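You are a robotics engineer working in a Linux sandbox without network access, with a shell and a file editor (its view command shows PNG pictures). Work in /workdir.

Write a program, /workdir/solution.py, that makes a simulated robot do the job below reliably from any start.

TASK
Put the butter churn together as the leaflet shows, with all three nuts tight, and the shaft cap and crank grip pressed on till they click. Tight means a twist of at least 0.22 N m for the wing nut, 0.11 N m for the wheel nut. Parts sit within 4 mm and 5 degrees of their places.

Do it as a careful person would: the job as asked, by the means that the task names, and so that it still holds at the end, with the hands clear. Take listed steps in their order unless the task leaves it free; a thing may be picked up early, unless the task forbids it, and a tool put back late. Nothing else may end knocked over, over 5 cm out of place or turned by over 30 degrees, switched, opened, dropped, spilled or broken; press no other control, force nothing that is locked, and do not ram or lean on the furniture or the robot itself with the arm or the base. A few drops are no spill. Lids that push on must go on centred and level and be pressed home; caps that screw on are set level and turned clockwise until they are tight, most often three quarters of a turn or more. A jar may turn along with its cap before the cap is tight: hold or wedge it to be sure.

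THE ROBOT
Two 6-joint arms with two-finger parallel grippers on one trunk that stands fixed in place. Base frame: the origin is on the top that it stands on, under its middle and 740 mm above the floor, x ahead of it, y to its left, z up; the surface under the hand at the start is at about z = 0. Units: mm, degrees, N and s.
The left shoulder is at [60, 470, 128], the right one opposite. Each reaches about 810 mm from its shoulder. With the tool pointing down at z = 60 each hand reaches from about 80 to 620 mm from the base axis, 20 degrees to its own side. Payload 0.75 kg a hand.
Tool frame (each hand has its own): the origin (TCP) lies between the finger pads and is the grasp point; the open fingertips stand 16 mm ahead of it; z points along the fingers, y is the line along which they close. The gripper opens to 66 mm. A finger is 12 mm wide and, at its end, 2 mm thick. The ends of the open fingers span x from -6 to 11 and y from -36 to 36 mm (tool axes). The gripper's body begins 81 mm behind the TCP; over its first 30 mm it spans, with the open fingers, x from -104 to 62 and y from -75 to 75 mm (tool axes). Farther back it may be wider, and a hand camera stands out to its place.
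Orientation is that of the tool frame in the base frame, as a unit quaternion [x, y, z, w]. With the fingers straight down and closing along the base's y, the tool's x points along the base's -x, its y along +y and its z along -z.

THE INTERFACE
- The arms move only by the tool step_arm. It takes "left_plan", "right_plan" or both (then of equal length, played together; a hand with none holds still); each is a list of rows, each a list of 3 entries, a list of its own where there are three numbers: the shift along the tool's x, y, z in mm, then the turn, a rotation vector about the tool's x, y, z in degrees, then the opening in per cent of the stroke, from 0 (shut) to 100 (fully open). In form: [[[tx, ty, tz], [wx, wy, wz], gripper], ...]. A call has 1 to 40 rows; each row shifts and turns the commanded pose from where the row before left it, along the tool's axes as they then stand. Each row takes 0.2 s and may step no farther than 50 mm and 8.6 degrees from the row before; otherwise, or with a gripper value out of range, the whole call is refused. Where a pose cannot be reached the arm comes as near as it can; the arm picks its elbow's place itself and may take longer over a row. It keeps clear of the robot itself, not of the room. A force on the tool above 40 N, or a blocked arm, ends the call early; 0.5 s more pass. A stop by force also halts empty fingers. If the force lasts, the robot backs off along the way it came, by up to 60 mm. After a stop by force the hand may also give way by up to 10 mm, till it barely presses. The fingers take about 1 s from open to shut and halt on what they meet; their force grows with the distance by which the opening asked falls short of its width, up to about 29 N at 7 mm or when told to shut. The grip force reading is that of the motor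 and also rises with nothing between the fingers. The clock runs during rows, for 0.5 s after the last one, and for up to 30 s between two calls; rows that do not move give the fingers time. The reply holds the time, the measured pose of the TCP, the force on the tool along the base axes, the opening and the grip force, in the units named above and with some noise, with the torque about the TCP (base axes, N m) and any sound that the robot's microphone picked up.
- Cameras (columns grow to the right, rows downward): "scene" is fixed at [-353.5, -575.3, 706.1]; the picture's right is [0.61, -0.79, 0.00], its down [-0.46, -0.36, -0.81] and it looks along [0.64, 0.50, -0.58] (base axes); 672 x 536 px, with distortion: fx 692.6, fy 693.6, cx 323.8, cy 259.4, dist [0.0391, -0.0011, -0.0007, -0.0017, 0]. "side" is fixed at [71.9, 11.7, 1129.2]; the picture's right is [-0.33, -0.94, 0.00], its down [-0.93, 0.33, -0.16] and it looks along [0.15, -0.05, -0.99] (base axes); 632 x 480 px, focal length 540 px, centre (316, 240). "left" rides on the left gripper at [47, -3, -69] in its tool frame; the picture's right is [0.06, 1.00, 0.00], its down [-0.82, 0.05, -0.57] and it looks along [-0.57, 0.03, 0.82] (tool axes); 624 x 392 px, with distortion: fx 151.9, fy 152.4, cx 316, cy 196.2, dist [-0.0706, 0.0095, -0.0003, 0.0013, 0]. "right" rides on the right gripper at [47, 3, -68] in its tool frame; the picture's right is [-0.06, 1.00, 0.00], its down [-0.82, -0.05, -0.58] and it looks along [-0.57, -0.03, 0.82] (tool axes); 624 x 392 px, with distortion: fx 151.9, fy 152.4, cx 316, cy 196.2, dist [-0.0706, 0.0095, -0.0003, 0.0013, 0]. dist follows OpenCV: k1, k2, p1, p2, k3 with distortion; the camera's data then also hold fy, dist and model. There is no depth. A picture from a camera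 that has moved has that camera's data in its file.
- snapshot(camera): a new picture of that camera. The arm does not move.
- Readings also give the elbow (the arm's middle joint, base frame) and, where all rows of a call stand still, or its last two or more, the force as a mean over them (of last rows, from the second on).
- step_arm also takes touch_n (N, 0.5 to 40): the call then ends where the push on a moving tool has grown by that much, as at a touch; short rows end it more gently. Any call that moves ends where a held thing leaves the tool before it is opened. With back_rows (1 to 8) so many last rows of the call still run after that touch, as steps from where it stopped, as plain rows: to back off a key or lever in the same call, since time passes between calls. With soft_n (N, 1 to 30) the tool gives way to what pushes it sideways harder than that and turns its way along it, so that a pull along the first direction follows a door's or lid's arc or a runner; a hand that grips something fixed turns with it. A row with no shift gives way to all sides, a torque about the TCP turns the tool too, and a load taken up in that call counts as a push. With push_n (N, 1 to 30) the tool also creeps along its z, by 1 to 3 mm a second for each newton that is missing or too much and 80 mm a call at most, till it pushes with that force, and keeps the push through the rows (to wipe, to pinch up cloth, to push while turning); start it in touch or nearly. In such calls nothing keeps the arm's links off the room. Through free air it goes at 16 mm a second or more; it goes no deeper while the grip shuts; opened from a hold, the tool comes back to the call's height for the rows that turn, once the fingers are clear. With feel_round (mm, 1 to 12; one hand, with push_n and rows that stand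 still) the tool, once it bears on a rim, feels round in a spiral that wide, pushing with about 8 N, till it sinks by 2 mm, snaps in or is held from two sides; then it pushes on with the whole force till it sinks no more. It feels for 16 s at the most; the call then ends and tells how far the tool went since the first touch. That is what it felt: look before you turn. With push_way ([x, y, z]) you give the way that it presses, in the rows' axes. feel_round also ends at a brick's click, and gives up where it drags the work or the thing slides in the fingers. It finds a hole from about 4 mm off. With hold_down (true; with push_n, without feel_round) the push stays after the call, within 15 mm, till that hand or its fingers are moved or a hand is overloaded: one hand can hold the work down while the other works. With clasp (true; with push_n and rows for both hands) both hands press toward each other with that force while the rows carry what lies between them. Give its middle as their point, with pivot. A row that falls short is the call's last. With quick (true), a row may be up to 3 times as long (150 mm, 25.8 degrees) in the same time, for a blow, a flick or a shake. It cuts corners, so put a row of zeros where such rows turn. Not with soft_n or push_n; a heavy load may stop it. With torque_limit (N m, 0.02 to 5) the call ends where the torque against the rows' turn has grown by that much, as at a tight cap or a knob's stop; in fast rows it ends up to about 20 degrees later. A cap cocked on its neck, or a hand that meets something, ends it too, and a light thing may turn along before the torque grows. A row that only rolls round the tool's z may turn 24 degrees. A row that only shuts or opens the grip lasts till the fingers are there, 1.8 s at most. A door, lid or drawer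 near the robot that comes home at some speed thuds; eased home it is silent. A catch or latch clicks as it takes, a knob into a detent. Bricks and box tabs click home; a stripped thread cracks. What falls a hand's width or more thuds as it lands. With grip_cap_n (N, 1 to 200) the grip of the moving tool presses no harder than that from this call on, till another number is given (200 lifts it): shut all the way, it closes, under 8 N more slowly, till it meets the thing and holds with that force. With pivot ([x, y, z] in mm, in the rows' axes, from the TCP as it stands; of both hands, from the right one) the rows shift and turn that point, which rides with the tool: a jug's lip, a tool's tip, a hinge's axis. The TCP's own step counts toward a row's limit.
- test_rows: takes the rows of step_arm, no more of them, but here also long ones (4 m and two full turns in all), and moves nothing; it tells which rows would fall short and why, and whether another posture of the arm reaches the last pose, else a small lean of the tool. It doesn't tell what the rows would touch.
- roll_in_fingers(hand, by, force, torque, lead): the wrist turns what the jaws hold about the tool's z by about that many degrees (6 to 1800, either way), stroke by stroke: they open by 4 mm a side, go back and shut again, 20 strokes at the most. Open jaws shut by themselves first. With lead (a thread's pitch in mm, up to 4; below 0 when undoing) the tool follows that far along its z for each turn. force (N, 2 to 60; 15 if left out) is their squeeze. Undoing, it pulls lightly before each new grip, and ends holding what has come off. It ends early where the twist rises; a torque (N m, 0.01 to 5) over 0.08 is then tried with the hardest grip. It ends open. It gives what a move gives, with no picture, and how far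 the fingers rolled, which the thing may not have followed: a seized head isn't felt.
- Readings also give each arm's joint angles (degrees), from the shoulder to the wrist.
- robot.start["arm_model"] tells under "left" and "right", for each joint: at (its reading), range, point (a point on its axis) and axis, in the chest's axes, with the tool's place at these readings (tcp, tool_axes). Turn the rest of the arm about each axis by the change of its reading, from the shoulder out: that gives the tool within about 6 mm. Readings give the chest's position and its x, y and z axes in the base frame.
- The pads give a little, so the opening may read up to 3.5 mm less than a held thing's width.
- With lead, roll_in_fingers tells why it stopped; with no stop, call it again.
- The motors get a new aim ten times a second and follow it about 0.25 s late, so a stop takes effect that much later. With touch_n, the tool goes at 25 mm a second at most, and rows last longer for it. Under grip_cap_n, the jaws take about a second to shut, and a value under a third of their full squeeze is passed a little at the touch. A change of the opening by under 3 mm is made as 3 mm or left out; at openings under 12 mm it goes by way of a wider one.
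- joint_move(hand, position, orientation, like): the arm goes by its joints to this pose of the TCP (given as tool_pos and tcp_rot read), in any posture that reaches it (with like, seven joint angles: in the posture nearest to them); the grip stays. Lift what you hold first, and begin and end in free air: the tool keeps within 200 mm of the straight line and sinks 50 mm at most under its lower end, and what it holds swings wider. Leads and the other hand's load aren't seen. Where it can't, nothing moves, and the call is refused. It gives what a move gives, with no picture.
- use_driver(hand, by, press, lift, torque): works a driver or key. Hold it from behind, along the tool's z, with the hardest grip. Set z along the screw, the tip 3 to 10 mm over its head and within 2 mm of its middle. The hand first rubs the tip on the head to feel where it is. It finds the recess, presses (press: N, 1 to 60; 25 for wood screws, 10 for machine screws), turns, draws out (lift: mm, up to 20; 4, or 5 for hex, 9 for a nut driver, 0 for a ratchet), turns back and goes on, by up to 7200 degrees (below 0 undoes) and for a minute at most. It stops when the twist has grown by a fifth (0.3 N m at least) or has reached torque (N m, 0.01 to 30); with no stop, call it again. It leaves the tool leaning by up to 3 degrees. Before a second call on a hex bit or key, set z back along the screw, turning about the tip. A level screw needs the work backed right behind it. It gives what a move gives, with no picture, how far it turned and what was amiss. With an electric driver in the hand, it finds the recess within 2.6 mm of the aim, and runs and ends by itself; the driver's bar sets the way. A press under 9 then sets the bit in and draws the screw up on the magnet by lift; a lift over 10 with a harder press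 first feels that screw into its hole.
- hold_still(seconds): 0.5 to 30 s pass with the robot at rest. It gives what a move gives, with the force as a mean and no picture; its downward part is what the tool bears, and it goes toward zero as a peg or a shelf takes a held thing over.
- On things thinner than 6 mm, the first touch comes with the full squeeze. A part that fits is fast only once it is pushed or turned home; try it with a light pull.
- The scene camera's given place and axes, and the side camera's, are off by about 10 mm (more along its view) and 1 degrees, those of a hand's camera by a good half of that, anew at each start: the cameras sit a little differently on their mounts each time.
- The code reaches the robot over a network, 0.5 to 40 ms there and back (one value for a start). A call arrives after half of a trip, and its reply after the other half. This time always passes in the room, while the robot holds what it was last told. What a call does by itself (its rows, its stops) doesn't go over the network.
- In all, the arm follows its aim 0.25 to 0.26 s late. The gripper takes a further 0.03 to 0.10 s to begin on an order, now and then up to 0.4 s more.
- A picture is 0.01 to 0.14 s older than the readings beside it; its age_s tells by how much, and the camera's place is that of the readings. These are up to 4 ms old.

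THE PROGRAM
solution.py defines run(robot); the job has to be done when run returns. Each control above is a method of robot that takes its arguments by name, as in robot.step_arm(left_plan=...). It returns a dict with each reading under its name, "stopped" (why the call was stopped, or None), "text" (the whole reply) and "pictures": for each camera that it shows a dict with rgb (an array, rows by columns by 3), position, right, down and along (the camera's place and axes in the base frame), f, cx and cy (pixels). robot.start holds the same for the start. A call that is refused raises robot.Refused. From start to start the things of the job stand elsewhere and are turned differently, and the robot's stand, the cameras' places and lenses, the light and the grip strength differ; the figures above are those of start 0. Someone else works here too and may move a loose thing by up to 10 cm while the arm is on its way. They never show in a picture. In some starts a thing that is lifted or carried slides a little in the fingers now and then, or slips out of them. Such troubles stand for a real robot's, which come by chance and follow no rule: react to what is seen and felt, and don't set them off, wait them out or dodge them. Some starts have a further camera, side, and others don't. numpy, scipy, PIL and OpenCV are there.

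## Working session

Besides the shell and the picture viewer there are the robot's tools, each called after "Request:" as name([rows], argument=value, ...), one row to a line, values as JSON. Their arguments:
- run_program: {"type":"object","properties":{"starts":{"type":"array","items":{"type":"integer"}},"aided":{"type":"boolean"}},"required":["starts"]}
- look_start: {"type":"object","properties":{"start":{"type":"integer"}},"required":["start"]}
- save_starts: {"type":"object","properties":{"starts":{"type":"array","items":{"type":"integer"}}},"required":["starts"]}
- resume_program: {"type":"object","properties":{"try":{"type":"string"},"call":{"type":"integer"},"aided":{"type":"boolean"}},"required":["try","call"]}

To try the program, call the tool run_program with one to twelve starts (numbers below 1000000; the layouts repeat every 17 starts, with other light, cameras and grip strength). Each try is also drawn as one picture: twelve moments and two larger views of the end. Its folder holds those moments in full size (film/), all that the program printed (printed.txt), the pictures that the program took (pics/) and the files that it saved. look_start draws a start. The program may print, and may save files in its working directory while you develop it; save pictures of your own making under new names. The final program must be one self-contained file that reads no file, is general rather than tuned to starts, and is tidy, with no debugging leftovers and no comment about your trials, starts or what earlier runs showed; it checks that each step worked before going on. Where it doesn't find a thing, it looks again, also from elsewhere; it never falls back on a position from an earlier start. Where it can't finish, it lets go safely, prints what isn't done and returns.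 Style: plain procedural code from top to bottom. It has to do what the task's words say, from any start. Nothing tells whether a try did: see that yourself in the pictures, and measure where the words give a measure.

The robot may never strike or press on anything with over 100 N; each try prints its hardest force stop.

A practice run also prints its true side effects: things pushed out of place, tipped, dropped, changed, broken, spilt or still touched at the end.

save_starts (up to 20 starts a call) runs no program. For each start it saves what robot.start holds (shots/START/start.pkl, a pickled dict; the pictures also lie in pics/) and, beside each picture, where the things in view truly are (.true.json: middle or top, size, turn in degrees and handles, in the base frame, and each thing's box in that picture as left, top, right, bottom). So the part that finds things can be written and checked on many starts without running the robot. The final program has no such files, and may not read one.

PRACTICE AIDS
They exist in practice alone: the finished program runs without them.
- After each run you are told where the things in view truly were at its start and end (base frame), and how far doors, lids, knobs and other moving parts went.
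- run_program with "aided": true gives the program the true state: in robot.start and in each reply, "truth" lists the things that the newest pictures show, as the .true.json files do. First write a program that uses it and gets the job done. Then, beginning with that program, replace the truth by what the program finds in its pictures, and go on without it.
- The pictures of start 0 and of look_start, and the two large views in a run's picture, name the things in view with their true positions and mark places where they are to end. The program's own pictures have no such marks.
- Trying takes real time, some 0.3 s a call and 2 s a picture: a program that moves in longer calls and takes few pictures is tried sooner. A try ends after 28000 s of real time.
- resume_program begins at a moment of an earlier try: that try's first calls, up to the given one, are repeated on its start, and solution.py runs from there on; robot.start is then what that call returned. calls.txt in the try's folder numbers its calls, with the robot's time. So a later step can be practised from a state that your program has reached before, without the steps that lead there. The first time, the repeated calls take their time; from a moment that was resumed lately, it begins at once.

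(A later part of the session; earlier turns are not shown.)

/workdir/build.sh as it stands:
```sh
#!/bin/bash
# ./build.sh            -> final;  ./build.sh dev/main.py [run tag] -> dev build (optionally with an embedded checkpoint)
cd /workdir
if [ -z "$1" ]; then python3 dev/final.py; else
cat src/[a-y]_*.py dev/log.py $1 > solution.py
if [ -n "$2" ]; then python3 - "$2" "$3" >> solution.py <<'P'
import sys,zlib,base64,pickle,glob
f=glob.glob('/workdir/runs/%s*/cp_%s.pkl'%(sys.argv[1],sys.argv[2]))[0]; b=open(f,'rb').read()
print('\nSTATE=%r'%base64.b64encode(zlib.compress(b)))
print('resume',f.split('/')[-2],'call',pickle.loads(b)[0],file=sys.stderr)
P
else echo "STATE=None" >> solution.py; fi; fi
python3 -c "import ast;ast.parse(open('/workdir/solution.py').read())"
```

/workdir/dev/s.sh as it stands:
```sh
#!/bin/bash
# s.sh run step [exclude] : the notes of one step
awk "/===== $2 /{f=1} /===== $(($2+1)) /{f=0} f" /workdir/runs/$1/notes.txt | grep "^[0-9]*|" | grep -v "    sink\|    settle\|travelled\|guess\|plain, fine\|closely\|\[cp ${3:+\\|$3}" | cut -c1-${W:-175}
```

```bash
cd /workdir; cat src/l_base.py src/m_steps.py src/z_main.py dev/m30.py dev/log.py
```

```text
# ---------------------------------------------------------------- making room, and drawing the base within reach

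WORK_REACH = 465, 500, 515  # how far from a shoulder the hand can stand upright over the shaft, the axle and a stud
TRAIL = 110  # the base swings in behind the stud that it is drawn by, like a trailer of this length


def overreach(p, axes, arm):
    """By how much a base with this pose stands too far from an arm."""
    axle = p + AXLE * np.sign(axes[0, 1]) * axes[:, 1]
    stud = p + STUD * np.sign(axes[:, 0] @ (p - arm.shoulder)) * axes[:, 0]
    return (norm((np.array([p, axle, stud]) - arm.shoulder)[:, :2]) - WORK_REACH).max()


def drawn(p, axes, arm, length):
    """The poses (place, axes, stud) through which the base goes while its nearer stud is drawn toward a shoulder."""
    side = np.sign(axes[:, 0] @ (arm.shoulder - p))
    stud, poses = p + side * STUD * axes[:, 0], []
    way = polar(1, bearing(arm.shoulder - stud))
    for _ in range(int(length / 10)):
        axes = rot_z(10 / TRAIL * np.cross(side * axes[:, 0], way)[2] / DEG) @ axes
        stud = stud + 10 * way
        poses.append((stud - side * STUD * axes[:, 0], axes, stud))
    return poses


def in_the_way(base, poses):
    """The things that the base, or the hand on its stud, would come too near on this way, and by how much."""
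    others = [(part, footprint(part)) for part in world.parts if part.found and part is not base and part.name != "shaft"]
    others.append((None, np.vstack([TRUNK[TRUNK[:, 2] < 150], world.leaflet_balls[world.leaflet_balls[:, 2] < 60]]) * [1, 1, 0, 1]))
    near = []
    for part, balls in others:
        gaps = np.array([(box_gap((balls[:, :3] - p) @ axes, (-95, -65, -99), (95, 65, 99)) - balls[:, 3]).min()
                         for p, axes, _ in [(base.p, base.axes, None)] + poses])
        lack = (np.minimum(gaps[0] - 1, 10 + 0.5 * np.arange(len(gaps))) - gaps).max()
        if part and part.name == "holder":
            lack = max([lack] + [60 - norm(stud - part.p) for _, _, stud in poses])
        if lack > 0:
            near.append((part, lack))
    return near


def shaft_pitch(p):
    """How far the hand that takes the shaft must lean to bring it over this place."""
    arm = nearest_arm(named("shaft").p)
    out = bearing(p - arm.shoulder)
    return next((pitch for pitch in range(0, 45, 5) if within_reach(arm, at_height(p, 280), facing(out, pitch), 594)), 200)


def plan_drawing(base):
    """The arm that is to work on the churn, the next pull (arm, length), the base's way, and the parts in that way."""
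    plans = []
    for worker, helper in (world.arms, world.arms[::-1]):
        for first in (0, 30, 60, 90, 120):
            poses = drawn(base.p, base.axes, helper, first)
            p, axes = poses[-1][:2] if poses else (base.p, base.axes)
            if first or overreach(p, axes, worker) > 10:
                onward = drawn(p, axes, worker, 400)
                poses += onward[:1 + sum(overreach(*pose[:2], worker) > 0 for pose in onward)]
            near = in_the_way(base, poses)
            cost = sum(1 + 0.5 * lack if part is None or part.name == "holder" else 1.5 if part.name == "jar" else 1 for part, lack in near)
            cost += len(poses) / 15 + 0.7 * (first > 0) + shaft_pitch(poses[-1][0] if poses else p) / 14
            cost -= 0.5 * (worker is world.worker)
            plans.append((cost, len(plans), worker, (helper, first) if first else (worker, 10 * len(poses)), poses,
                          [part for part, _ in near if part and part.name != "holder"]))
    note('plans', [(plan[2].name, round(plan[0], 1), plan[3][1], len(plan[4]), [part.name for part in plan[5]]) for plan in sorted(plans)[:4]])
    return min(plans)[2:]


def pull_base(arm, base, length):
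    """Draws the base toward the arm's shoulder by its nearer stud."""
    stud = min((base.p + base.axes @ [side * STUD, 0, 85] for side in (1, -1)), key=lambda p: norm(p - arm.shoulder))
    out, balls = bearing(stud - arm.shoulder), things(but=base)
    poses = [(strain_of_pose(arm, stud - PAD * axes[:, 0], axes, 100, 30, balls, 5), pitch, turn, axes)
             for pitch in range(0, 45, 10) for turn in range(-90, 91, 30) for axes in [facing(out + turn, pitch)]]
    poses = [(cost + 0.5 * pitch + 0.1 * abs(turn), turn, pitch, axes) for cost, pitch, turn, axes in poses if cost is not None]
    if not poses:
        raise Trouble("the base cannot be taken hold of")
    axes = min(poses)[3]
    grip = stud - PAD * axes[:, 0]
    make_way(arm)
    set_fingers(arm, 30)
    travel(arm, grip + 100 * UP, axes)
    if refit(base, [look(arm)], 2) < 0.25:
        raise Trouble("the base is not where it was")
    settle(arm, grip + 90 * UP, axes, 1.5, tries=2)
    move_to(arm, grip)
    set_fingers(arm, 0)
    start, poses = arm.p, drawn(base.p, base.axes, arm, length + 40)
    for _ in range(length // 15 + 4 if arm.opening > 2 else 0):
        left = length - norm((arm.p - start)[:2])
        if left < 5 or shift(arm, polar(-min(left, 25), out) + (start[2] - arm.p[2]) * UP, step=5):
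            break
        note('pull', arm.p - start, arm.force)
    relax(arm)
    set_fingers(arm, 30)
    base.p, base.axes, _ = poses[np.clip(int(norm((arm.p - start)[:2]) / 10 - 0.5), 0, len(poses) - 1)]
    move_to(arm, arm.p + 95 * UP)
    views = look_round(arm, base.p + 30 * UP, 260, (60, 72), (0,))
    expected = base.p, bearing(base.axes[:, 0])
    base.found = refit(base, views, 9) > 0.3
    note('pulled', base.found, base.p - expected[0], bearing(base.axes[:, 0]) - expected[1], seen('base'))


def place_base():
    """Draws the base to where one arm can work on it from above, clearing its way first."""
    base = named("base")
    for _ in range(16):
        examine(base)
        world.worker, (arm, length), poses, blocking = plan_drawing(base)
        if not poses:
            return
        way = [np.array([np.r_[p + axes @ [x, 0, 0], 85] for p, axes, _ in poses for x in (-45, 45)] + [np.r_[poses[-1][0], 135]])]
        while blocking:
            cleared = next((part for part in blocking if clear_away(part, way)), None)
            if cleared is None:
                break
            blocking = [part for part in blocking if part is not cleared]
        pull_base(arm, base, length if length < 110 else 80)
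    raise Trouble("the base cannot be brought within reach")


def clear_round_churn():
    """Moves away the parts that no hand could get at once the churn stands."""
    base = named("base")
    stand_ins = [Record(**{**vars(named(name)), "p": base.p + z * UP, "axes": rot_z(lid_yaw()), "found": True})
                 for name, z in (("jar", 10), ("lid", 125))]
    stand_ins.append(Record(**{**vars(named("wheel")), "p": stand_ins[1].p + stand_ins[1].axes @ [0, AXLE, 26]}))
    for part in sorted(world.parts, key=lambda part: -norm(part.p - base.p)):
        if part.name in GRIPS and part.name not in ("jar", "shaft") and norm(part.p - base.p) < 220:
            others = [other for other in world.parts if other.name in ("base", "holder") or other is part]
            everything, world.parts = world.parts, others + stand_ins
            cramped = not can_be_taken(part)
            world.parts = everything
            if cramped:
                note('cramped', part.name)
                clear_away(part, [np.array([np.r_[base.p, 140]])])


# ---------------------------------------------------------------- the steps of the leaflet

ORDER = ("jar", "shaft", "paddle", "paddle", "seal", "lid", "wing nut", "wing nut", "cork", "pinion", "cap", "spacer",
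         "wheel", "wheel nut", "grip")
URGES = {"cap": 2, "grip": 4, "wheel": 3, "wing nut": 9, "wheel nut": 9}
PUSHES = {"cork": 22, "cap": 30, "grip": 30}


def follow_shaft(views):
    """Brings the shaft's lean and turn up to date. The lid holds it upright; a paddle shows its turn best."""
    shaft, lid, paddle = named("shaft"), named("lid"), named("paddle")
    if lid.fitted:
        shaft.p, yaw = at_height(lid.p, shaft.p[2]), bearing(shaft.axes[:, 0])
        _, axes, support = fit(views, world.shapes["shaft's top"], shaft.p, rot_z(yaw), [0.6, 0.6, 0, 0, 0, 40])
        turn = wrap(bearing(axes[:, 0]) - yaw, 90) * (support > 0.25)
        shaft.axes = rot_z(yaw + (turn if abs(turn) > 14 else 0.4 * turn))
    else:
        shaft.p, shaft.axes, support = fit(views, shaft.shape, shaft.p, shaft.axes,
                                           [0.7, 0.7, 0, 0.7, 0.7, 2 if paddle.fitted else 30], neighbours(shaft))
    note('shaft', shaft.p - named("base").p, shaft.axes[:, 2], bearing(shaft.axes[:, 0]), '%.2f' % support, seen('shaft'))


def move_churn(host, p, axes):
    """Takes all that is on the churn along to a new pose of its base or lid."""
    turn, pivot = axes @ host.axes.T, host.p
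    for part in world.parts:
        if part.fitted or part.p[2] > 15 and norm((part.p - pivot)[:2]) < 100:
            part.p, part.axes = p + turn @ (part.p - pivot), turn @ part.axes


def find_churn(host):
    """Looks for the churn from high above, in many places and turns round those that it had."""
    if not named("jar").fitted:
        return place_base()
    views = look_round(world.worker, at_height(host.p, 130), 220, (72, 60), (-50, 50))
    starts = [host.p + polar(22 * ring, a) for ring in range(4) for a in np.linspace(0, 360, 6 * ring + 1)[:max(6 * ring, 1)]]
    p, axes, support = max((fit(views, host.shape, start, rot_z(turn) @ host.axes, [8, 8, 0, 0, 0, 8])
                            for start in starts for turn in range(-44, 45, 22)), key=lambda fitted: fitted[2])
    note('find churn', p - host.p, rot_vector(axes @ host.axes.T)[2], support)
    if support > 0.25:
        move_churn(host, p, axes)


def look_at_churn(part):
    """Looks at the churn round a part's place and brings the poses of all fitted parts up to date; gives the views."""
    base, shaft, lid, pinion, wheel = (named(name) for name in ("base", "shaft", "lid", "pinion", "wheel"))
    arm = world.worker
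    make_way(arm)
    if part.name == "jar":
        views = look_round(arm, base.p + 60 * UP, 200, (52, 65), (-45, 45))
    else:
        target = at_height((base.p + seat_of(part).p) / 2, 160 if lid.fitted else 130)
        views = look_round(arm, target, 105 if lid.fitted else 120, (32, 45), (-70, 0, 70))
    host = lid if lid.fitted else base
    support, p, axes = 0, host.p, host.axes
    for spread in (3, 10):
        if support < 0.4:
            fitted = fit(views, host.shape, host.p, host.axes, [spread, spread, 0, 0, 0, 2 * spread], neighbours(host))
            p, axes, support = fitted if fitted[2] > support else (p, axes, support)
    note('churn', host.name, len(views), p - host.p, rot_vector(axes @ host.axes.T)[2], '%.2f' % support)
    if support < 0.3:
        find_churn(host)
        raise Trouble("the churn is not where it was")
    move_churn(host, p, axes)
    if shaft.fitted and norm((pinion.p - base.p)[:2]) > 30:
        follow_shaft(views)
    if pinion.fitted and not wheel.fitted:
        _, pinion.axes, support = fit(views, pinion.shape, pinion.p, pinion.axes, [0.7, 0.7, 0, 0, 0, 14], neighbours(pinion))
        note('pinion', bearing(pinion.axes[:, 0]), '%.2f' % support, seen('pinion'))
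    if wheel.fitted and norm((named("grip").p - base.p)[:2]) > 90:
        _, wheel.axes, support = fit(views, wheel.shape, wheel.p, wheel.axes, [0.7, 0.7, 0, 0, 0, 5], neighbours(wheel))
        find_pin(wheel, views + look_round(arm, wheel.p + 20 * UP, 100, (68, 78), (0,)))
        note('wheel', bearing(wheel.axes[:, 0]), '%.2f' % support, seen('wheel'))
    return views


def is_seated(part):
    """Looks at a part that was let go on the churn; tells whether it sits in its place, and keeps its pose if not."""
    let_go_at = part.p[2]
    views = look_at_churn(part)
    seat = seat_of(part)
    shape = world.shapes["wheel nut from afar"] if part.name == "wheel nut" else part.shape
    yaw, above = bearing(part.axes[:, 0]), max(let_go_at - seat.p[2], 6)
    turn = {"lid": 2, "wheel": 6, "paddle": 14, "pinion": 14, "shaft": 30, "wing nut": 45}.get(part.name, 0)
    others = neighbours(Record(p=seat.p, stands_for=part))
    aside = 3.5 if part.name == "grip" else 1.5
    home = fit(views, shape, seat.p, rot_z(yaw), [aside, aside, 0.7, 1, 1, turn], others)
    high = fit(views, shape, seat.p + (above / 2 + 2) * UP, rot_z(yaw), [aside + 0.5, aside + 0.5, above / 3, 4, 4, turn], others)
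    part.p, part.axes, support = high if high[2] > home[2] + 0.04 else home
    if part.name == "grip" and is_seen(part, support):  # pressing turns the wheel
        named("wheel").axes = rot_z(bearing(part.p - named("wheel").p))
        seat = seat_of(part)
    off, tilt = part.p - seat.p, np.arccos(min(part.axes[2, 2], 1)) / DEG
    note('seated?', part.name, 'home', home[0] - seat.p, '%.2f' % home[2], 'high', high[0] - seat.p, '%.2f' % high[2], 'tilt %.1f' % tilt, seen(part.name))
    part.found = is_seen(part, support)
    if not part.found:
        part.p, part.dropped = at_height(seat.p, let_go_at), True
        return False
    seated = norm(off[:2]) < 3.5 and off[2] < 2.2 and tilt < 4
    if seated:
        part.p = at_height(part.p, seat.p[2])
    if seated and part.name != "shaft":
        part.axes = rot_z(bearing(part.axes[:, 0]))
    if seated and part.name == "paddle":
        shaft = named("shaft")
        shaft.axes = rot_z(wrap(bearing(part.axes[:, 0]) - bearing(shaft.axes[:, 0]), 90)) @ shaft.axes
    return seated


def tighten(nut, arm=None):
    arm, world.churn_seen = arm or reach_for_nut(nut), False
    tight = screw(arm, nut, 360 * (nut.p[2] - nut.floor + 3) / THREADS[nut.name][0])
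    leave_nut(arm, nut)
    lid, p = named("lid"), nut.p
    move_churn(lid, lid.p + at_height(p - seat_of(nut).p, 0), lid.axes)
    nut.p = p
    if not tight:
        raise Trouble("the %s does not become tight" % nut.name)


def tighten_first_nut():
    if not world.churn_seen:
        look_at_churn(named("wing nut"))
    tighten(named("wing nut"))


def screw_on(arm, nut, seat):
    """Screws a nut down that is on its thread. The first wing nut stops short, so that it does not lever the lid up."""
    nut.p, nut.axes, nut.floor = at_height(nut.p, min(nut.p[2], seat.p[2] + 7)), rot_z(bearing(nut.axes[:, 0])), seat.p[2]
    arm = arm or reach_for_nut(nut)
    arm.held = None
    if nut.name == "wing nut" and nut.slot == 0:
        screw(arm, nut, 360 * max(nut.p[2] - nut.floor - 0.4, 0.5) / THREADS[nut.name][0])
        leave_nut(arm, nut)
    else:
        tighten(nut, arm)


def is_started(part, seat):
    """Whether a part is on its stud, axle or shaft, or in its hole, already."""
    return part.found and upright(part) and norm((part.p - seat.p)[:2]) < 4 and seat.p[2] - 3 < part.p[2] < seat.mouth[2] + 1


def fit_part(part):
    """One try at a step of the leaflet. A part that is half way on is urged on a few times, and then taken off again."""
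    arm = next((arm for arm in world.arms if arm.held is part), None)
    if not part.found and norm((part.p - named("base").p)[:2]) < 130 and part.p[2] > 15:
        is_seated(part)
    elif not (world.churn_seen or arm):
        look_at_churn(part)
    seat, world.churn_seen = seat_of(part), False
    if arm or not is_started(part, seat):
        arm, part.urged, part.clicks = arm or fetch(part, seat), 0, world.clicks
        if part.name in NUTS:
            catch_thread(arm, part, seat)
        else:
            put_on(arm, part, seat)
            let_go(arm)
    elif part.urged < URGES.get(part.name, 1) or part.name in ("cap", "grip") and world.clicks > part.clicks:
        part.urged += 1
    else:
        fetch(part, seat)
        raise Trouble("the %s has to be put on anew" % part.name)
    if part.name in NUTS:
        screw_on(arm, part, seat)
    elif part.name in PUSHES and world.clicks == part.clicks:
        part.p, part.axes = at_height(part.p, max(part.p[2], seat.p[2])), np.eye(3)
        press(part, PUSHES[part.name])
    elif part.name == "wheel" and not arm:
        rock_wheel(part)
    if not is_seated(part):
        raise Trouble("the %s does not sit in its place" % part.name)
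    if part.name in ("cap", "grip") and world.clicks == part.clicks:
        raise Trouble("the %s has not clicked" % part.name)
    part.fitted = world.churn_seen = True


def empty_hands():
    """Sets down what a hand still holds, but for the shaft, which cannot stand; lifts fingers that have shut on nothing."""
    for arm in world.arms:
        if arm.held and arm.held.name != "shaft":
            put_back(arm)
        elif arm.grip == 0 and not arm.held:
            follow(arm, raised(arm, arm.q, arm.p[2] + 40), 10)
            arm.grip = 20


def keep_trying(action, *arguments):
    """Does a step, and starts it again from where things are when something goes amiss."""
    lost = 0
    for world.setbacks in range(12):
        try:
            empty_hands()
            return action(*arguments)
        except (Trouble, world.robot.Refused) as trouble:
            note('TROUBLE', trouble)
            lost += isinstance(trouble, Missing)
            if world.setbacks == 11 or lost == 2:
                raise
            print("Trying again:", trouble)


def make_parts():
    world.shapes, world.worker, world.churn_seen, world.leaflet_balls = make_shapes(), None, False, np.zeros((0, 4))
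    world.parts = [Record(name=name, slot=slot, shape=world.shapes[name], p=np.zeros(3), axes=np.eye(3), found=False,
                          fitted=False, dropped=False, looked_at=[], urged=0, clicks=0, in_holder=name == "shaft")
                   for name in list(COLOURS) + ["shaft"] for slot in range(max(ORDER.count(name), 1))]


def prepare():
    place_base()
    clear_round_churn()
    named("base").fitted = True


def steps():
    """The job as a list of what is to be done: its name, the function and its arguments."""
    todo = [("finding the parts", survey), ("placing the base", prepare)]
    for n, name in enumerate(ORDER):
        part = named(name, ORDER[:n].count(name))
        todo.append(("the " + name, fit_part, part))
        if name == "wing nut" and part.slot == 1:
            todo.append(("tightening the first wing nut", tighten_first_nut))
    return todo


def clear_hands():
    """Sets down whatever is still held, the shaft in its holder, and takes both hands away."""
    for arm in world.arms:
        try:
            if arm.held is named("shaft"):
                set_down(arm, named("holder").p + 20 * UP, rot_z(bearing(arm.held.axes[:, 0])))
            empty_hands()
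            park(arm)
        except (Trouble, world.robot.Refused) as trouble:
            print("The %s hand is not parked: %s" % (arm.name, trouble))


def run(robot):
    set_up(robot)
    make_parts()
    todo = steps()
    try:
        while todo:
            keep_trying(*todo[0][1:])
            del todo[0]
        print("The churn is put together.")
    except Exception as trouble:
        print("Giving up:", trouble)
        print("Not done:", ", ".join(name for name, *_ in todo))
    clear_hands()
STOP=99
def run(robot):
    first=0
    if STATE: restore(robot); first=world.step
    else: set_up(Spy(robot)); make_parts()
    try:
        for k,(name,*job) in list(enumerate(steps()))[first:STOP]:
            world.step=k
            if k>first: checkpoint('s%d'%k)
            note('=====',k,name,'clock %.0f cpu %.0f'%(world.reply['clock'],_time.process_time()))
            keep_trying(*job)
            if k==0: note([(p.name,p.p,p.found) for p in world.parts])
        world.step=k+1; checkpoint('s%d'%(k+1))
        for arm in world.arms: park(arm)
        print('DONE clock %.0f cpu %.0f real %.0f'%(world.reply['clock'],_time.process_time(),_time.time()-T0))
    except Exception as e:
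        note(traceback.format_exc()); print('FAILED',k,name,repr(e)[:200])
    finally: dump()
import pickle,time as _time,zlib,base64,traceback
LOG=[]; CALLS=[0]; SNAPS=[0]; T0=_time.time()
np.set_printoptions(precision=2,suppress=True,linewidth=200)
class Spy:
    def __init__(s,r): s.r=r; s.start=r.start; s.Refused=r.Refused
    def __getattr__(s,n):
        f=getattr(s.r,n)
        def g(**k):
            CALLS[0]+=1; SNAPS[0]+=n=='snapshot'; return f(**k)
        return g
def keep(tag,**k):
    k['tag']=tag; k['call']=CALLS[0]; k['reply']={a:b for a,b in world.reply.items() if a!='pictures'}; LOG.append(k)
def packview(v):
    d={a:(b.name if a=='arm' else b) for a,b in vars(v).items() if a in('arm','q','matrix','dist','opening')}
    d['snap']=getattr(v,'snap',None); d['errors']=v.arm.errors.copy(); return d
def keepview(tag,v,**k): keep(tag,view=packview(v),errors=v.arm.errors.copy(),**k)
def dump(): pickle.dump(dict(log=LOG,snaps=SNAPS[0],arms=[{k:v for k,v in vars(a).items() if k!='held'} for a in world.arms]),open('log.pkl','wb'))
def checkpoint(tag):
    shapes=[(p,p.shape) for p in world.parts]
    for p in world.parts: p.shape=None
    d={k:v for k,v in vars(world).items() if k not in('robot','shapes','views')}; d['reply']={a:b for a,b in world.reply.items() if a!='pictures'}
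    pickle.dump((CALLS[0],d),open('cp_%s.pkl'%tag,'wb'))
    for p,s in shapes: p.shape=s
    note('[cp %s call %d clock %.0f real %.0f]'%(tag,CALLS[0],world.reply['clock'],_time.time()-T0))
def restore(robot):
    CALLS[0],d=pickle.loads(zlib.decompress(base64.b64decode(STATE))); vars(world).update(d); world.robot=Spy(robot)
    world.shapes=make_shapes(); world.views=[]
    for p in world.parts: p.shape=world.shapes[p.name]
NAMES={'churn base':'base','churn jar':'jar','churn shaft':'shaft','churn paddle':'paddle','seal ring':'seal','churn lid':'lid','small pinion':'pinion','spacer bush':'spacer','crank wheel':'wheel','cork stopper':'cork','wing nut':'wing nut','shaft cap':'cap','wheel nut':'wheel nut','crank grip':'grip'}
def truth(name=None):
    out=[]
    for c in ('side',):
        try: out+=[t for t in world.robot.snapshot(camera=c).get('truth') or [] if t not in out]
        except Exception: pass
    return [(NAMES.get(t['name']),t['centre'],t['yaw'],t['tilt'],t['foot_top_z']) for t in out if name is None or NAMES.get(t['name'])==name]
def truth_parts():
    world.shapes=make_shapes(); world.parts=[]
    for t in world.robot.start['truth']:
        if t['name'] not in NAMES: continue
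        n=NAMES[t['name']]; c=np.array(t['centre'],float); A=rot_z(t['yaw']); p=at_height(c,4 if n=='shaft' else 0)
        if n=='wing nut': A=A@rot_x(90); p=c-A@[0,0,10]
        if n=='grip': A=A@rot_z(180)@rot_y(86); p=c-A@[0,0,24]
        if n=='lid': p=p-A@[0,3.5,0]
        world.parts.append(Record(name=n,found=True,p=p,axes=A,shape=world.shapes[n]))
        if n=='shaft': world.parts.append(Record(name='holder',found=True,p=at_height(p,0),axes=np.eye(3),shape=world.shapes['holder']))
    x0=[p for p in world.parts if p.name=='shaft'][0].p[0]+110
    world.leaflet_balls=np.vstack([rod((x0+0.5*z+10,-220,z),(x0+0.5*z+10,280,z),20) for z in range(0,301,25)])
def P(name,k=0): return [p for p in world.parts if p.name==name][k]
def dev_calibrate():
    L,R=world.arms; rng=np.random.default_rng(0); V=[]
    park=lambda a:travel(a,at_height(a.shoulder+polar(250,0),260),facing(0))
    for a in world.arms: reset_aim(a)
    park(R)
    for a in world.arms:
        s=1 if a is L else -1
        for k in range(16):
            for _ in range(200):
                az=-s*rng.uniform(-5,75); p=at_height(a.shoulder+polar(rng.uniform(260,520),az),rng.uniform(130,260))
                ax=rot_z(az)@rot_x(rng.uniform(-20,20)*(k%3==0))@rot_z(-az)@facing(az*.5+rng.uniform(-90,90),rng.uniform(-15,15)*(k%2))
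                if within_reach(a,p,ax) and clearance(a,joints_for(a,p,ax),obstacles(a))>35: break
            travel(a,p,ax); v=look(a); find_table(v); V.append(v); keepview('cal',v,aim=a.aim)
        park(a)
    print(calibrate(V,((16,1),(10,2),(4,4))),L.errors,R.errors)

_look=look
TRUTH={}
def look(arm):
    r=world.robot.snapshot(camera=arm.name); v=make_view(arm,r["pictures"][arm.name]); v.snap=SNAPS[0]
    new={}
    for t in r.get('truth') or []: new.setdefault(NAMES.get(t['name']),[]).append(t)
    for k,ts in new.items(): TRUTH[k]=(SNAPS[0],ts)
    return v
def seen(name):
    if name not in TRUTH: return '<no truth>'
    n,ts=TRUTH[name]; out=[]; b=TRUTH.get('base',(0,[None]))[1][0]
    for t in ts:
        c=np.array(t['centre'],float); rel=b and name!='base' and t['foot_top_z'][0]>8
        if rel: c=(c-b['centre'])@rot_z(b['yaw'])
        out.append('%s(%.0f,%.0f) z%s y%s t%s'%('rel' if rel else 'at',c[0],c[1],t['foot_top_z'][0],t['yaw'],t['tilt']))
    return '<%s%s>'%('; '.join(out),'' if n==SNAPS[0] else ' old%d'%(SNAPS[0]-n))
_find_parts=find_parts
def find_parts(views,wanted):
    for v in views: keepview('find',v)
    return _find_parts(views,wanted)
_fit=fit
def fit(views,shape,p,axes,spread,others=(),pivot=None,basis=np.eye(3),search=True):
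    r=_fit(views,shape,p,axes,spread,others,pivot,basis,search)
    LOG.append(dict(tag='fit',call=CALLS[0],name=[k for k,s in world.shapes.items() if s is shape][0],views=[packview(v) for v in views],p0=p,axes0=axes,spread=spread,pivot=pivot,basis=basis,others=[(o.name,o.p,o.axes) for o in others],out=r))
    if VERBOSE: print('   fit#%d %s n%d'%(sum(e['tag']=='fit' for e in LOG)-1,LOG[-1]['name'],len(views)),r[0],'d',r[0]-p,rot_vector(r[1]@axes.T),'s %.2f'%r[2])
    return r
VERBOSE=False
NOTES=open('notes.txt','w')
def note(*a): print('%d|%d'%(CALLS[0],SNAPS[0]),*[round(float(x),2) if isinstance(x,(float,np.floating)) else x for x in a],file=NOTES,flush=True)
def M(arm): return np.array(world.reply[arm.name+'_moment'])
def heard(): return [l for l in world.reply['text'].split('\n') if any(w in l.lower() for w in('sound','hear','click','crack','microph'))]
_restore=restore
def restore(robot):
    _restore(robot)
    vars(world).setdefault('dice',np.random.default_rng(0)); vars(world).setdefault('setbacks',0)
    for a in world.arms: vars(a).setdefault('rows',np.inf)
    if not hasattr(world.arms[0],'level'):
        for a in world.arms: a.settled=(np.zeros(6),np.zeros(6))
    for p in world.parts:
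        for k,v in dict(urged=0,clicks=0,dropped=False,wedged=0).items(): vars(p).setdefault(k,v)
_take_readings=take_readings
def take_readings(reply):
    _take_readings(reply)
    for l in reply['text'].split('\n'):
        if l.startswith('heard'): note('HEARD',l)

_examine=examine
def examine(part):
    if _time.time()-T0>3100: raise KeyError('TIME LIMIT')
    return _examine(part)
_look_at_churn=look_at_churn
def look_at_churn(part):
    if _time.time()-T0>3300: raise KeyError('TIME LIMIT')
    return _look_at_churn(part)
_restore2=restore
def restore(robot):
    _restore2(robot)
    for p in world.parts:
        if hasattr(p,'grasp'): vars(p.grasp).setdefault('snug',False)
```

```bash
cd /workdir; cat runs/051_start91/notes.txt | grep -v "settle\|sink\|guess" | cut -c1-200; echo; W=170 dev/s.sh 049_start91 17 "near, far" | grep -i "press\|seated\|TROUBLE\|STOP\|HEARD"
```

```text
1326|0 ===== 17 the grip clock 2480 cpu 1
1330|2 closely [0.72 0.18 0.72 0.2  0.17 0.23] 0.72
1330|2 examine grip 2 [360.23 356.44   7.5 ] [1.   0.01 0.07] 0.34 0.72 <at(390,350) z-6.0 y-103.0 t85>
1330|2 shift grip left -30 0 [360.23 356.44   7.5 ] -> [360. 360.   0.] [0. 0. 1.]
1334|3 hover grip left -30 0.87
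1344|4 at grasp [ 1.01 -0.32 -0.04] 0.85
1345|4 shut 19.1 20.6
1346|5 hold grip [ 0.   -0.09 -0.08] [ 0.87  0.03 -1.5 ] 0.84
1348|6 in place grip 0.87 57 <rel(-290,94) z20.0 y-97.0 t86>
1350|7 in place grip 0.87 57 <rel(-291,72) z28.0 y42.0 t3>
1356|7 set down [-0.95 -0.74  0.43] [-1.5  3.3 17.1]
1360|8 rests [359.22 360.25   0.  ] 0.91 <at(366,355) z0.0 y43.0 t0>
1364|10 closely [0.89 0.89 0.47 0.37 0.22 0.35] 0.89
1364|10 examine grip 2 [359.86 361.56   0.  ] [0. 0. 1.] -160.0 0.89 <at(366,355) z0.0 y43.0 t0>
1367|11 hover grip left 0 0.80
1373|12 at grasp [-0.2  -1.46 -0.19] 0.69
1374|12 shut 19.1 20.6
1375|13 hold grip [ 0.04  1.64 -0.01] [-0.44  0.01 -0.  ] 0.59
1377|14 in place grip 0.91 43 <rel(-293,70) z29.0 y43.0 t1>
1383|15 in place grip 0.50 43 <rel(29,50) z187.0 y143.0 t0>
1383|15 hold grip [ 0.33 -0.26 -0.12] [ 0.09  0.   -0.  ] 0.62
1389|15 gauge [-0.19  0.6   0.  ] miss [-0.47 -0.45  1.87] <rel(29,50) z187.0 y143.0 t0>
1392|15 entered [-0.72 -0.77 -6.68] [  7.4 -11.    4. ]
1397|15 down [-1.13 -0.59 -0.18] [-2.8  5.3 -3.7]
1405|15 press 0 [ 0.49  4.36 15.34] [  6.4 -11.1   5.9] 1
1406|15 press 0 [ 0.09  5.25 15.15] [ 1.7 -3.1  5.6] 1
1407|15 press 0 [ 0.21  5.26 14.96] [ 3.  -5.   9.3] 1
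1408|15 press 0 [-0.39  5.45 14.9 ] [ 3.9 -7.1 12.1] 1
1409|15 press 0 [-0.88  5.45 14.67] [-2.2  1.7 10.3] 1
1410|15 press 0 [-1.37  5.25 14.4 ] [-3.   3.  13.5] 1
1411|15 press 0 [-1.65  4.65 13.79] [ 2.5 -7.3 22.2] 1
1412|15 press 0 [-1.64  4.36 13.49] [  3.8 -12.8  28.7] 1
1413|15 press 0 [-1.74  4.36 13.39] [  3.2 -11.5  28.4] 1
1414|15 press 0 [-2.42  4.76 13.34] [-1.5  0.3 21.2] 1
1415|15 press 1 [-1.92  3.96 13.12] [-1.8 -2.6 29.5] 1
1416|15 HEARD heard: snap
1416|15 press 1 [-0.81  2.77 12.69] [-7.5  8.4 23.1] 2
1426|18 churn lid 3 [0.27 0.12 0.  ] -0.19 0.55
1426|18 seated? grip home [0.09 1.25 0.38] 0.75 high [0.09 1.26 0.59] 0.76 tilt 0.5 <rel(29,49) z164.0 y143.0 t0>
1426|18 [cp s18 call 1426 clock 2641 real 1538]

1407|274 press -0.4 [ 1.9 -3.5  2.6] 1
1408|274 press -0.48 [ 2.1 -2.7  4.2] 1
1409|274 press -1.46 [ 4.5 -7.5 11.6] 1
1410|274 press -1.84 [-0.6 -0.1  8.9] 1
1411|274 press -2.15 [ 4.1 -7.8 17. ] 1
1412|274 press -2.29 [ 3.5 -8.5 19.3] 1
1413|274 press -2.56 [ 3.9 -8.8 25.3] 1
1414|274 press -2.72 [-2.2  1.  19.9] 1
1415|274 press -2.8 [-4.8  2.7 22.2] 1
1416|274 press -2.95 [-0.6 -3.4 29. ] 1
1417|274 press -3.13 [-3.3 -0.8 30.9] 1
1418|274 press -3.24 [-2.  -1.9 37. ] 1
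1419|274 STOPPED left stopped in row 3 (left hand): the force on the tool passed its limit at 46 N (the readings are from after the stop); the commanded pose is now the m
1429|277 seated? grip home [0.05 0.71 0.96] 0.75 high [0.02 0.71 1.31] 0.76 tilt 0.4 <rel(29,49) z165.0 y143.0 t0>
1429|277 TROUBLE the grip has not clicked
1441|280 press -0.47 [ 5.5 -7.2  6.2] 1
1442|280 press -0.72 [ 3.9 -8.   8.1] 1
1443|280 press -0.77 [ 3.4 -6.6 11.8] 1
1444|280 press -0.97 [ 4.4 -9.1 15.5] 1
1445|280 press -1.02 [ 2.2 -4.9 16.8] 1
1446|280 press -1.35 [ 1.2 -3.2 18.8] 1
1447|280 press -1.6 [ 0.6 -2.8 22. ] 1
1448|280 press -2.65 [-4.4  3.9 20.7] 1
1449|280 press -2.85 [ 1.6 -6.5 30.8] 1
1450|280 press -2.96 [ 3.6 -8.7 36.7] 1
1451|280 STOPPED left stopped in row 3 (left hand): the force on the tool passed its limit at 40 N (the readings are from after the stop); the commanded pose is now the m
1460|283 seated? grip home [0.04 0.44 0.69] 0.71 high [0.05 0.43 1.36] 0.71 tilt 0.6 <rel(29,49) z165.0 y150.0 t0>
1460|283 TROUBLE the grip has not clicked
1472|286 press -0.37 [ 4.7 -5.9  4.6] 1
1473|286 press -0.42 [0.2 0.9 2.1] 1
1474|286 press -0.62 [-4.3  7.6  1.6] 1
1475|286 press -0.82 [-2.6  3.3  6.5] 1
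1476|286 press -1.73 [ 4.9 -7.1 18.4] 1
1477|286 press -1.83 [ 2.8 -6.8 20. ] 1
1478|286 press -1.98 [-1.3  1.9 17.2] 1
1479|286 press -2.09 [ 0.8 -1.6 22.7] 1
1480|286 press -2.16 [-2.3  1.6 23. ] 1
1481|286 press -2.49 [  4.6 -10.   36.2] 1
1482|286 press -2.55 [-0.4 -1.7 32.8] 1
1483|286 HEARD heard: snap
1483|286 STOPPED left stopped in row 3 (left hand): the force on the tool passed its limit at 42 N (the readings are from after the stop); the commanded pose is now the m
1492|289 seated? grip home [0.18 1.37 0.48] 0.78 high [0.11 1.42 0.86] 0.79 tilt 0.2 <rel(28,48) z164.0 y154.0 t0>
```

```bash
cd /workdir; cat dev/final.py; ./build.sh; wc solution.py; cat dev/ed.py
```

```text
import glob,re,ast
s=''.join(open(f).read() for f in sorted(glob.glob('/workdir/src/*.py')))
s=''.join(l for l in s.splitlines(True) if not l.lstrip().startswith('note('))
s=re.sub(r'\n{3,}(?=# -----)','\n\n\n',s); s=re.sub(r'(?<!\n)\n{1,2}(?=# -----)','\n\n\n',s); s=re.sub(r'\n{4,}','\n\n\n',s)
t=ast.parse(s); assert 'note(' not in s and not re.search(r'[ (]seen\(',s)
for f in ast.walk(t):
    if isinstance(f,ast.FunctionDef):
        st={n.id for n in ast.walk(f) if isinstance(n,ast.Name) and isinstance(n.ctx,ast.Store)}|{a.arg for a in f.args.args}
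        ld={n.id for n in ast.walk(f) if isinstance(n,ast.Name) and isinstance(n.ctx,ast.Load)}
        st|={n.name for n in ast.walk(f) if isinstance(n,ast.ExceptHandler) and n.name}
        if st-ld-{'_'}: print('unused in',f.name,st-ld-{'_'})
names=[n.name for n in t.body if isinstance(n,ast.FunctionDef)]+[x.id for n in t.body if isinstance(n,ast.Assign) for x in ast.walk(n.targets[0]) if isinstance(x,ast.Name)]
print('never used:',[n for n in names if len(re.findall(r'\b%s\b'%n,s))<2],'lines',s.count('\n'),'longest',max(map(len,s.splitlines())),'over 130:',sum(len(l)>130 for l in s.splitlines()))
open('/workdir/solution.py','w').write(s)
unused in reset_aim {'refusal'}
unused in start_on {'miss'}
unused in pull_base {'expected'}
never used: ['ON_TABLE'] lines 2732 longest 150 over 130: 23
  2732  17621 130486 solution.py
def sub(f,a,b):
    f='/workdir/src/'+f+'.py'; s=open(f).read(); assert s.count(a)==1,(f,s.count(a),a); open(f,'w').write(s.replace(a,b))
def setdef(f,name,text):
    "replace a top-level def"
    import re
    f='/workdir/src/'+f+'.py'; s=open(f).read()
    m=re.search(r'^def %s\(.*?(?=^\S|\Z)'%name,s,re.S|re.M) ; assert m,(f,name)
    m2=re.compile(r'^def %s\(.*?\n(?=\n\n\S|\n*\Z)'%name,re.S|re.M).search(s); assert m2
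    open(f,'w').write(s[:m2.start()]+(text.strip('\n')+'\n' if text else '')+(s[m2.end():] if text else s[m2.end():].lstrip('\n')))
```

```bash
cd /workdir; grep -n "ON_TABLE" src/*.py; for f in src/*.py; do awk -v f=$f 'length($0)>125 && $0 !~ /^ *note\(/ {print f":"NR":"length($0)": "$0}' $f; done
```

```text
src/e_fit.py:4:ON_TABLE = np.array([1, 1, 0, 0, 0, 1.0])
src/b_calib.py:53:127:         inner, outer = np.s_[i - half:i + half + 1, j - half:j + half + 1], np.s_[i - edge:i + edge + 1, j - edge:j + edge + 1]
src/c_motion.py:66:134:     sides = np.c_[(abs(x - PAD) - 5 - 0.25 * back), np.maximum(opening / 2 - abs(y), 0.92 * (abs(y) - opening / 2 - 3 - 0.42 * back)),
src/c_motion.py:76:126:     """The least distance of arm, hand and load (balls in tool axes) from the obstacles; of the hand's body from the table."""
src/c_motion.py:80:126:     links = np.minimum(line_gap(tall[:, :3], arm.shoulder, elbow) - 50, line_gap(tall[:, :3], elbow, wrist) - 42) - tall[:, 3]
src/c_motion.py:155:138:     if part and arm.grip == 0 and (arm.opening < 0.5 * part.width - 2 or re.search("left the|leaves|slip", world.reply["stopped"] or "")):
src/c_motion.py:223:150:                 and (bottom > min(CRUISE, 18 + 0.3 * min(norm((p - end)[:2]) for end, _ in ends)) or min(norm((p - end)[:2]) for end, _ in ends) < 8))
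src/d_shapes.py:81:130:     ahead, behind = (np.c_[np.interp(marks + d, run, closed[:, 0]), np.interp(marks + d, run, closed[:, 1])] for d in (0.3, -0.3))
src/d_shapes.py:102:130:             edges += [np.c_[np.tile(corner, (len(levels), 1)), levels, np.tile(UP, (len(levels), 1))] for corner in piece.outline]
src/d_shapes.py:112:137:                   radius=(norm(balls[:, :2]) + balls[:, 3]).max() + 2.5, height=max((p.high for p in pieces if p.axes[2, 2] > 0.9)) + 10)
src/d_shapes.py:132:134:         "base": make_shape([slab(rounded(190, 130, 14), 0, 10), disc(59, 10, 15.5, rims=TOP), disc(55, 10, 15.5, hole=True, rims=TOP)]
src/d_shapes.py:145:135:                            disc(3.7, 14, 47, (0, AXLE)), disc(2.7, 47, 55, (0, AXLE), rims=TOP), disc(3.9, 0, 26, hole=True, rims=TOP),
src/d_shapes.py:146:132:                            disc(9.6, 0, 14, (0, CORK_HOLE), True, TOP)] + [disc(4.6, 0, 14, at, True, TOP) for at in ends], 4, 360),
src/d_shapes.py:147:131:         "wing nut": make_shape([disc(7.8, 0, 11.3), slab(wing, -2, 2, axes=rot_x(90)), slab(wing * [-1, 1], -2, 2, axes=rot_x(90)),
src/d_shapes.py:154:129:         "wheel": make_shape([slab(gear(32, 35.5, 40.3, 5, 3.4, 1.4) @ rot_z(5.625)[:2, :2].T, 0, 10, rims=TOP), disc(11, 10, 19),
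src/d_shapes.py:157:146:         "wheel nut": make_shape([disc(7.8, 0, 11, rims=BOTTOM), slab(repeated([polar(12.2, 0)[:2], polar(11, 22.5)[:2]], 8), 11, 21.5)], 1.2, 45),
src/d_shapes.py:158:141:         "grip": make_shape([turned([(0, 7.5), (24, 7.5), (29, 8.5), (36, 10.2), (42, 10.3), (45.5, 9.5), (47.5, 7.5), (48, 5)], rims=BOTTOM),
src/d_shapes.py:166:126:         "pinion's hole": make_shape([disc(8, 9.7, 16, rims=NEITHER), slab(square(5.9), 0, 16, hole=True, rims=TOP)], 0.5, 90),
src/e_fit.py:30:145:     x, y, z = np.moveaxis((view.eye - (way / length)[:, None] * np.minimum(np.arange(16, 110, 3), length)[..., None] - view.p) @ view.axes, 2, 0)
src/f_hands.py:95:127:     """Pushes down at a point, harder and harder up to a force, and then rocks the push, till something clicks or gives way."""
src/f_hands.py:117:129:             if z > 0.6 and -0.8 < y / z < -0.1 and -1.2 < top_y / top_z < -0.1 and p[2] > 40 and within_reach(arm, p, axes, 590):
src/f_hands.py:145:130:              or look_from(arm, target, home + side * np.array([0.5, 1, 0]), (*elevations, 80), distance * np.array([1, 1.3, 1.8]))
src/g_handle.py:91:126:                     yield Record(p=p, axes=axes, point=point, width=width, opening=opening, pitch=pitch, roll=roll, snug=snug,
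src/g_handle.py:141:127:     part.p, part.axes, support = fit(views, part.shape, part.p, part.axes, [spread, spread, 0, roll, 0, yaw], neighbours(part),
src/g_handle.py:203:126:     """Fits a held part to a view, with the spread given along the axes of the tool less its pitch; the part may have slid."""
src/g_handle.py:207:126:                np.r_[spread[:5], spread[5] * turns], (), view.p + view.axes @ part.pinch, view.axes @ rot_y(part.grasp.pitch))
src/g_handle.py:234:130:     searches = [(0.85, (3, 1.5, slide, 3, 22, 6), 0), (0.65, (3, 1.5, slide, 15, 10, 6), 0), (0.5, (3, 1.5, slide, 3, 100, 6), 0)]
src/g_handle.py:243:126:             if wide[2] > gain * best[2] and evidence(view, part.shape, *wide) > gain * evidence(view, part.shape, *best) + 10:
src/g_handle.py:278:135:     spots = np.array([spot for spot in spots[(reach > 240) & (reach < 545)] if cv2.pointPolygonTest(world.table, spot[:2], False) > 0])
src/g_handle.py:391:128:             or plan_shifting(part, spots, stands_or_can) or plan_shifting(part, spots) or plan_shifting(part, spots, snug=True))
src/h_seat.py:62:136:     return min(((cost + extra * n, n, axes) for n, (cost, axes) in enumerate(zip(costs, seat.turns)) if cost is not None), default=None)
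src/h_seat.py:119:126:         shifted = [(slopes, pixels + motion[:, :, :3] @ total, normals, motion) for slopes, pixels, normals, motion in tracks]
src/h_seat.py:146:129:     """Lowers the held part toward height z, and twists it to and fro while it stalls above enough; tells whether it got past."""
src/h_seat.py:169:130:     """How far from its mouth a held part is looked at: the bearing must not be behind the shaft's collar, which looks like it."""
src/h_seat.py:180:127:     """Touches the jar's floor with the held shaft: seen from its end, a slide and a tilt look much alike. Gives a new view."""
src/h_seat.py:212:136:         miss = settle(arm, *holding_pose(part, hover + off + axes @ nudge, axes), 0.5, part.in_hand + holes @ part.in_hand_axes.T, back)
src/j_survey.py:8:131:               (-30, 300, 225, -40, -12, 0), (-40, 450, 240, 90, 0, -15), (-45, 540, 225, -20, 15, 10), (-55, 330, 260, 20, 10, 18),
src/j_survey.py:9:130:               (-62, 500, 225, -80, 5, 0), (-70, 540, 230, 60, 12, -12), (-80, 380, 225, 110, 0, 0), (-90, 280, 240, -30, 15, -15))
src/j_survey.py:10:130: BACK_POSES = ((-105, 360, 230, 20, 15, 0), (-120, 420, 230, -40, 20, 0), (-130, 300, 240, 30, 10, 0), (-150, 300, 230, 70, 15, 0))
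src/j_survey.py:91:132:     balls = [rod((22 + LEAFLET_LEAN * z, -side, z), (22 + LEAFLET_LEAN * z, side, z), 20, 28) for z in range(0, LEAFLET_HEIGHT, 25)]
src/j_survey.py:92:148:     balls += [rod((150, y, 0), (150, y, 250), 20, 40) for y in (-150, 150)] + [rod((x, -side, -10), (x, side, -10), 20, 50) for x in (70, 120, 170)]
src/k_find.py:137:129:     turns = range(0, 360, 30) if part.name == "wheel" else (0, 180) if part.name == "lid" or abs(part.axes[2, 2]) < 0.9 else (0,)
src/k_find.py:158:131:             guess.support = refit_either_way(guess, near, {"jar": 8, "paddle": 9, "holder": 14, "wheel nut": 14}.get(part.name, 4))
src/k_find.py:159:142:             merit = (guess.score + (2.5 if len(near) > 1 else 1.7) * guess.support - 0.4 * sum(norm(guess.p - p) < 25 for p in part.looked_at)
src/k_find.py:248:129:     return [other for other in world.parts if other.name in kinds and other is not part and not other.fitted and other.p[2] < 15]
src/k_find.py:265:126:         views = look_round(arm, middle(part), 92 + 0.8 * part.shape.radius + 0.6 * part.shape.height, (55, 68, 42), (-35, 35))
src/k_find.py:304:130:     supports = [fit(views, world.shapes["crank pin"], wheel.p, axes, [0.6, 0.6, 0, 0, 0, 0.7], search=False)[2] for axes in turns]
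src/k_find.py:314:137:     supports = [fit(views, world.shapes["pinion's hole"], pinion.p, axes, [0.2, 0.2, 0.2, 0, 0, 0.3], search=False)[2] for axes in turns]
src/l_base.py:31:132:     others.append((None, np.vstack([TRUNK[TRUNK[:, 2] < 150], world.leaflet_balls[world.leaflet_balls[:, 2] < 60]]) * [1, 1, 0, 1]))
src/l_base.py:62:140:             cost = sum(1 + 0.5 * lack if part is None or part.name == "holder" else 1.5 if part.name == "jar" else 1 for part, lack in near)
src/l_base.py:77:128:     poses = [(cost + 0.5 * pitch + 0.1 * abs(turn), turn, pitch, axes) for cost, pitch, turn, axes in poses if cost is not None]
src/l_base.py:114:131:         way = [np.array([np.r_[p + axes @ [x, 0, 0], 85] for p, axes, _ in poses for x in (-45, 45)] + [np.r_[poses[-1][0], 135]])]
src/m_steps.py:38:126:     starts = [host.p + polar(22 * ring, a) for ring in range(4) for a in np.linspace(0, 360, 6 * ring + 1)[:max(6 * ring, 1)]]
src/m_steps.py:70:126:         _, pinion.axes, support = fit(views, pinion.shape, pinion.p, pinion.axes, [0.7, 0.7, 0, 0, 0, 14], neighbours(pinion))
src/m_steps.py:90:130:     high = fit(views, shape, seat.p + (above / 2 + 2) * UP, rot_z(yaw), [aside + 0.5, aside + 0.5, above / 3, 4, 4, turn], others)
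```

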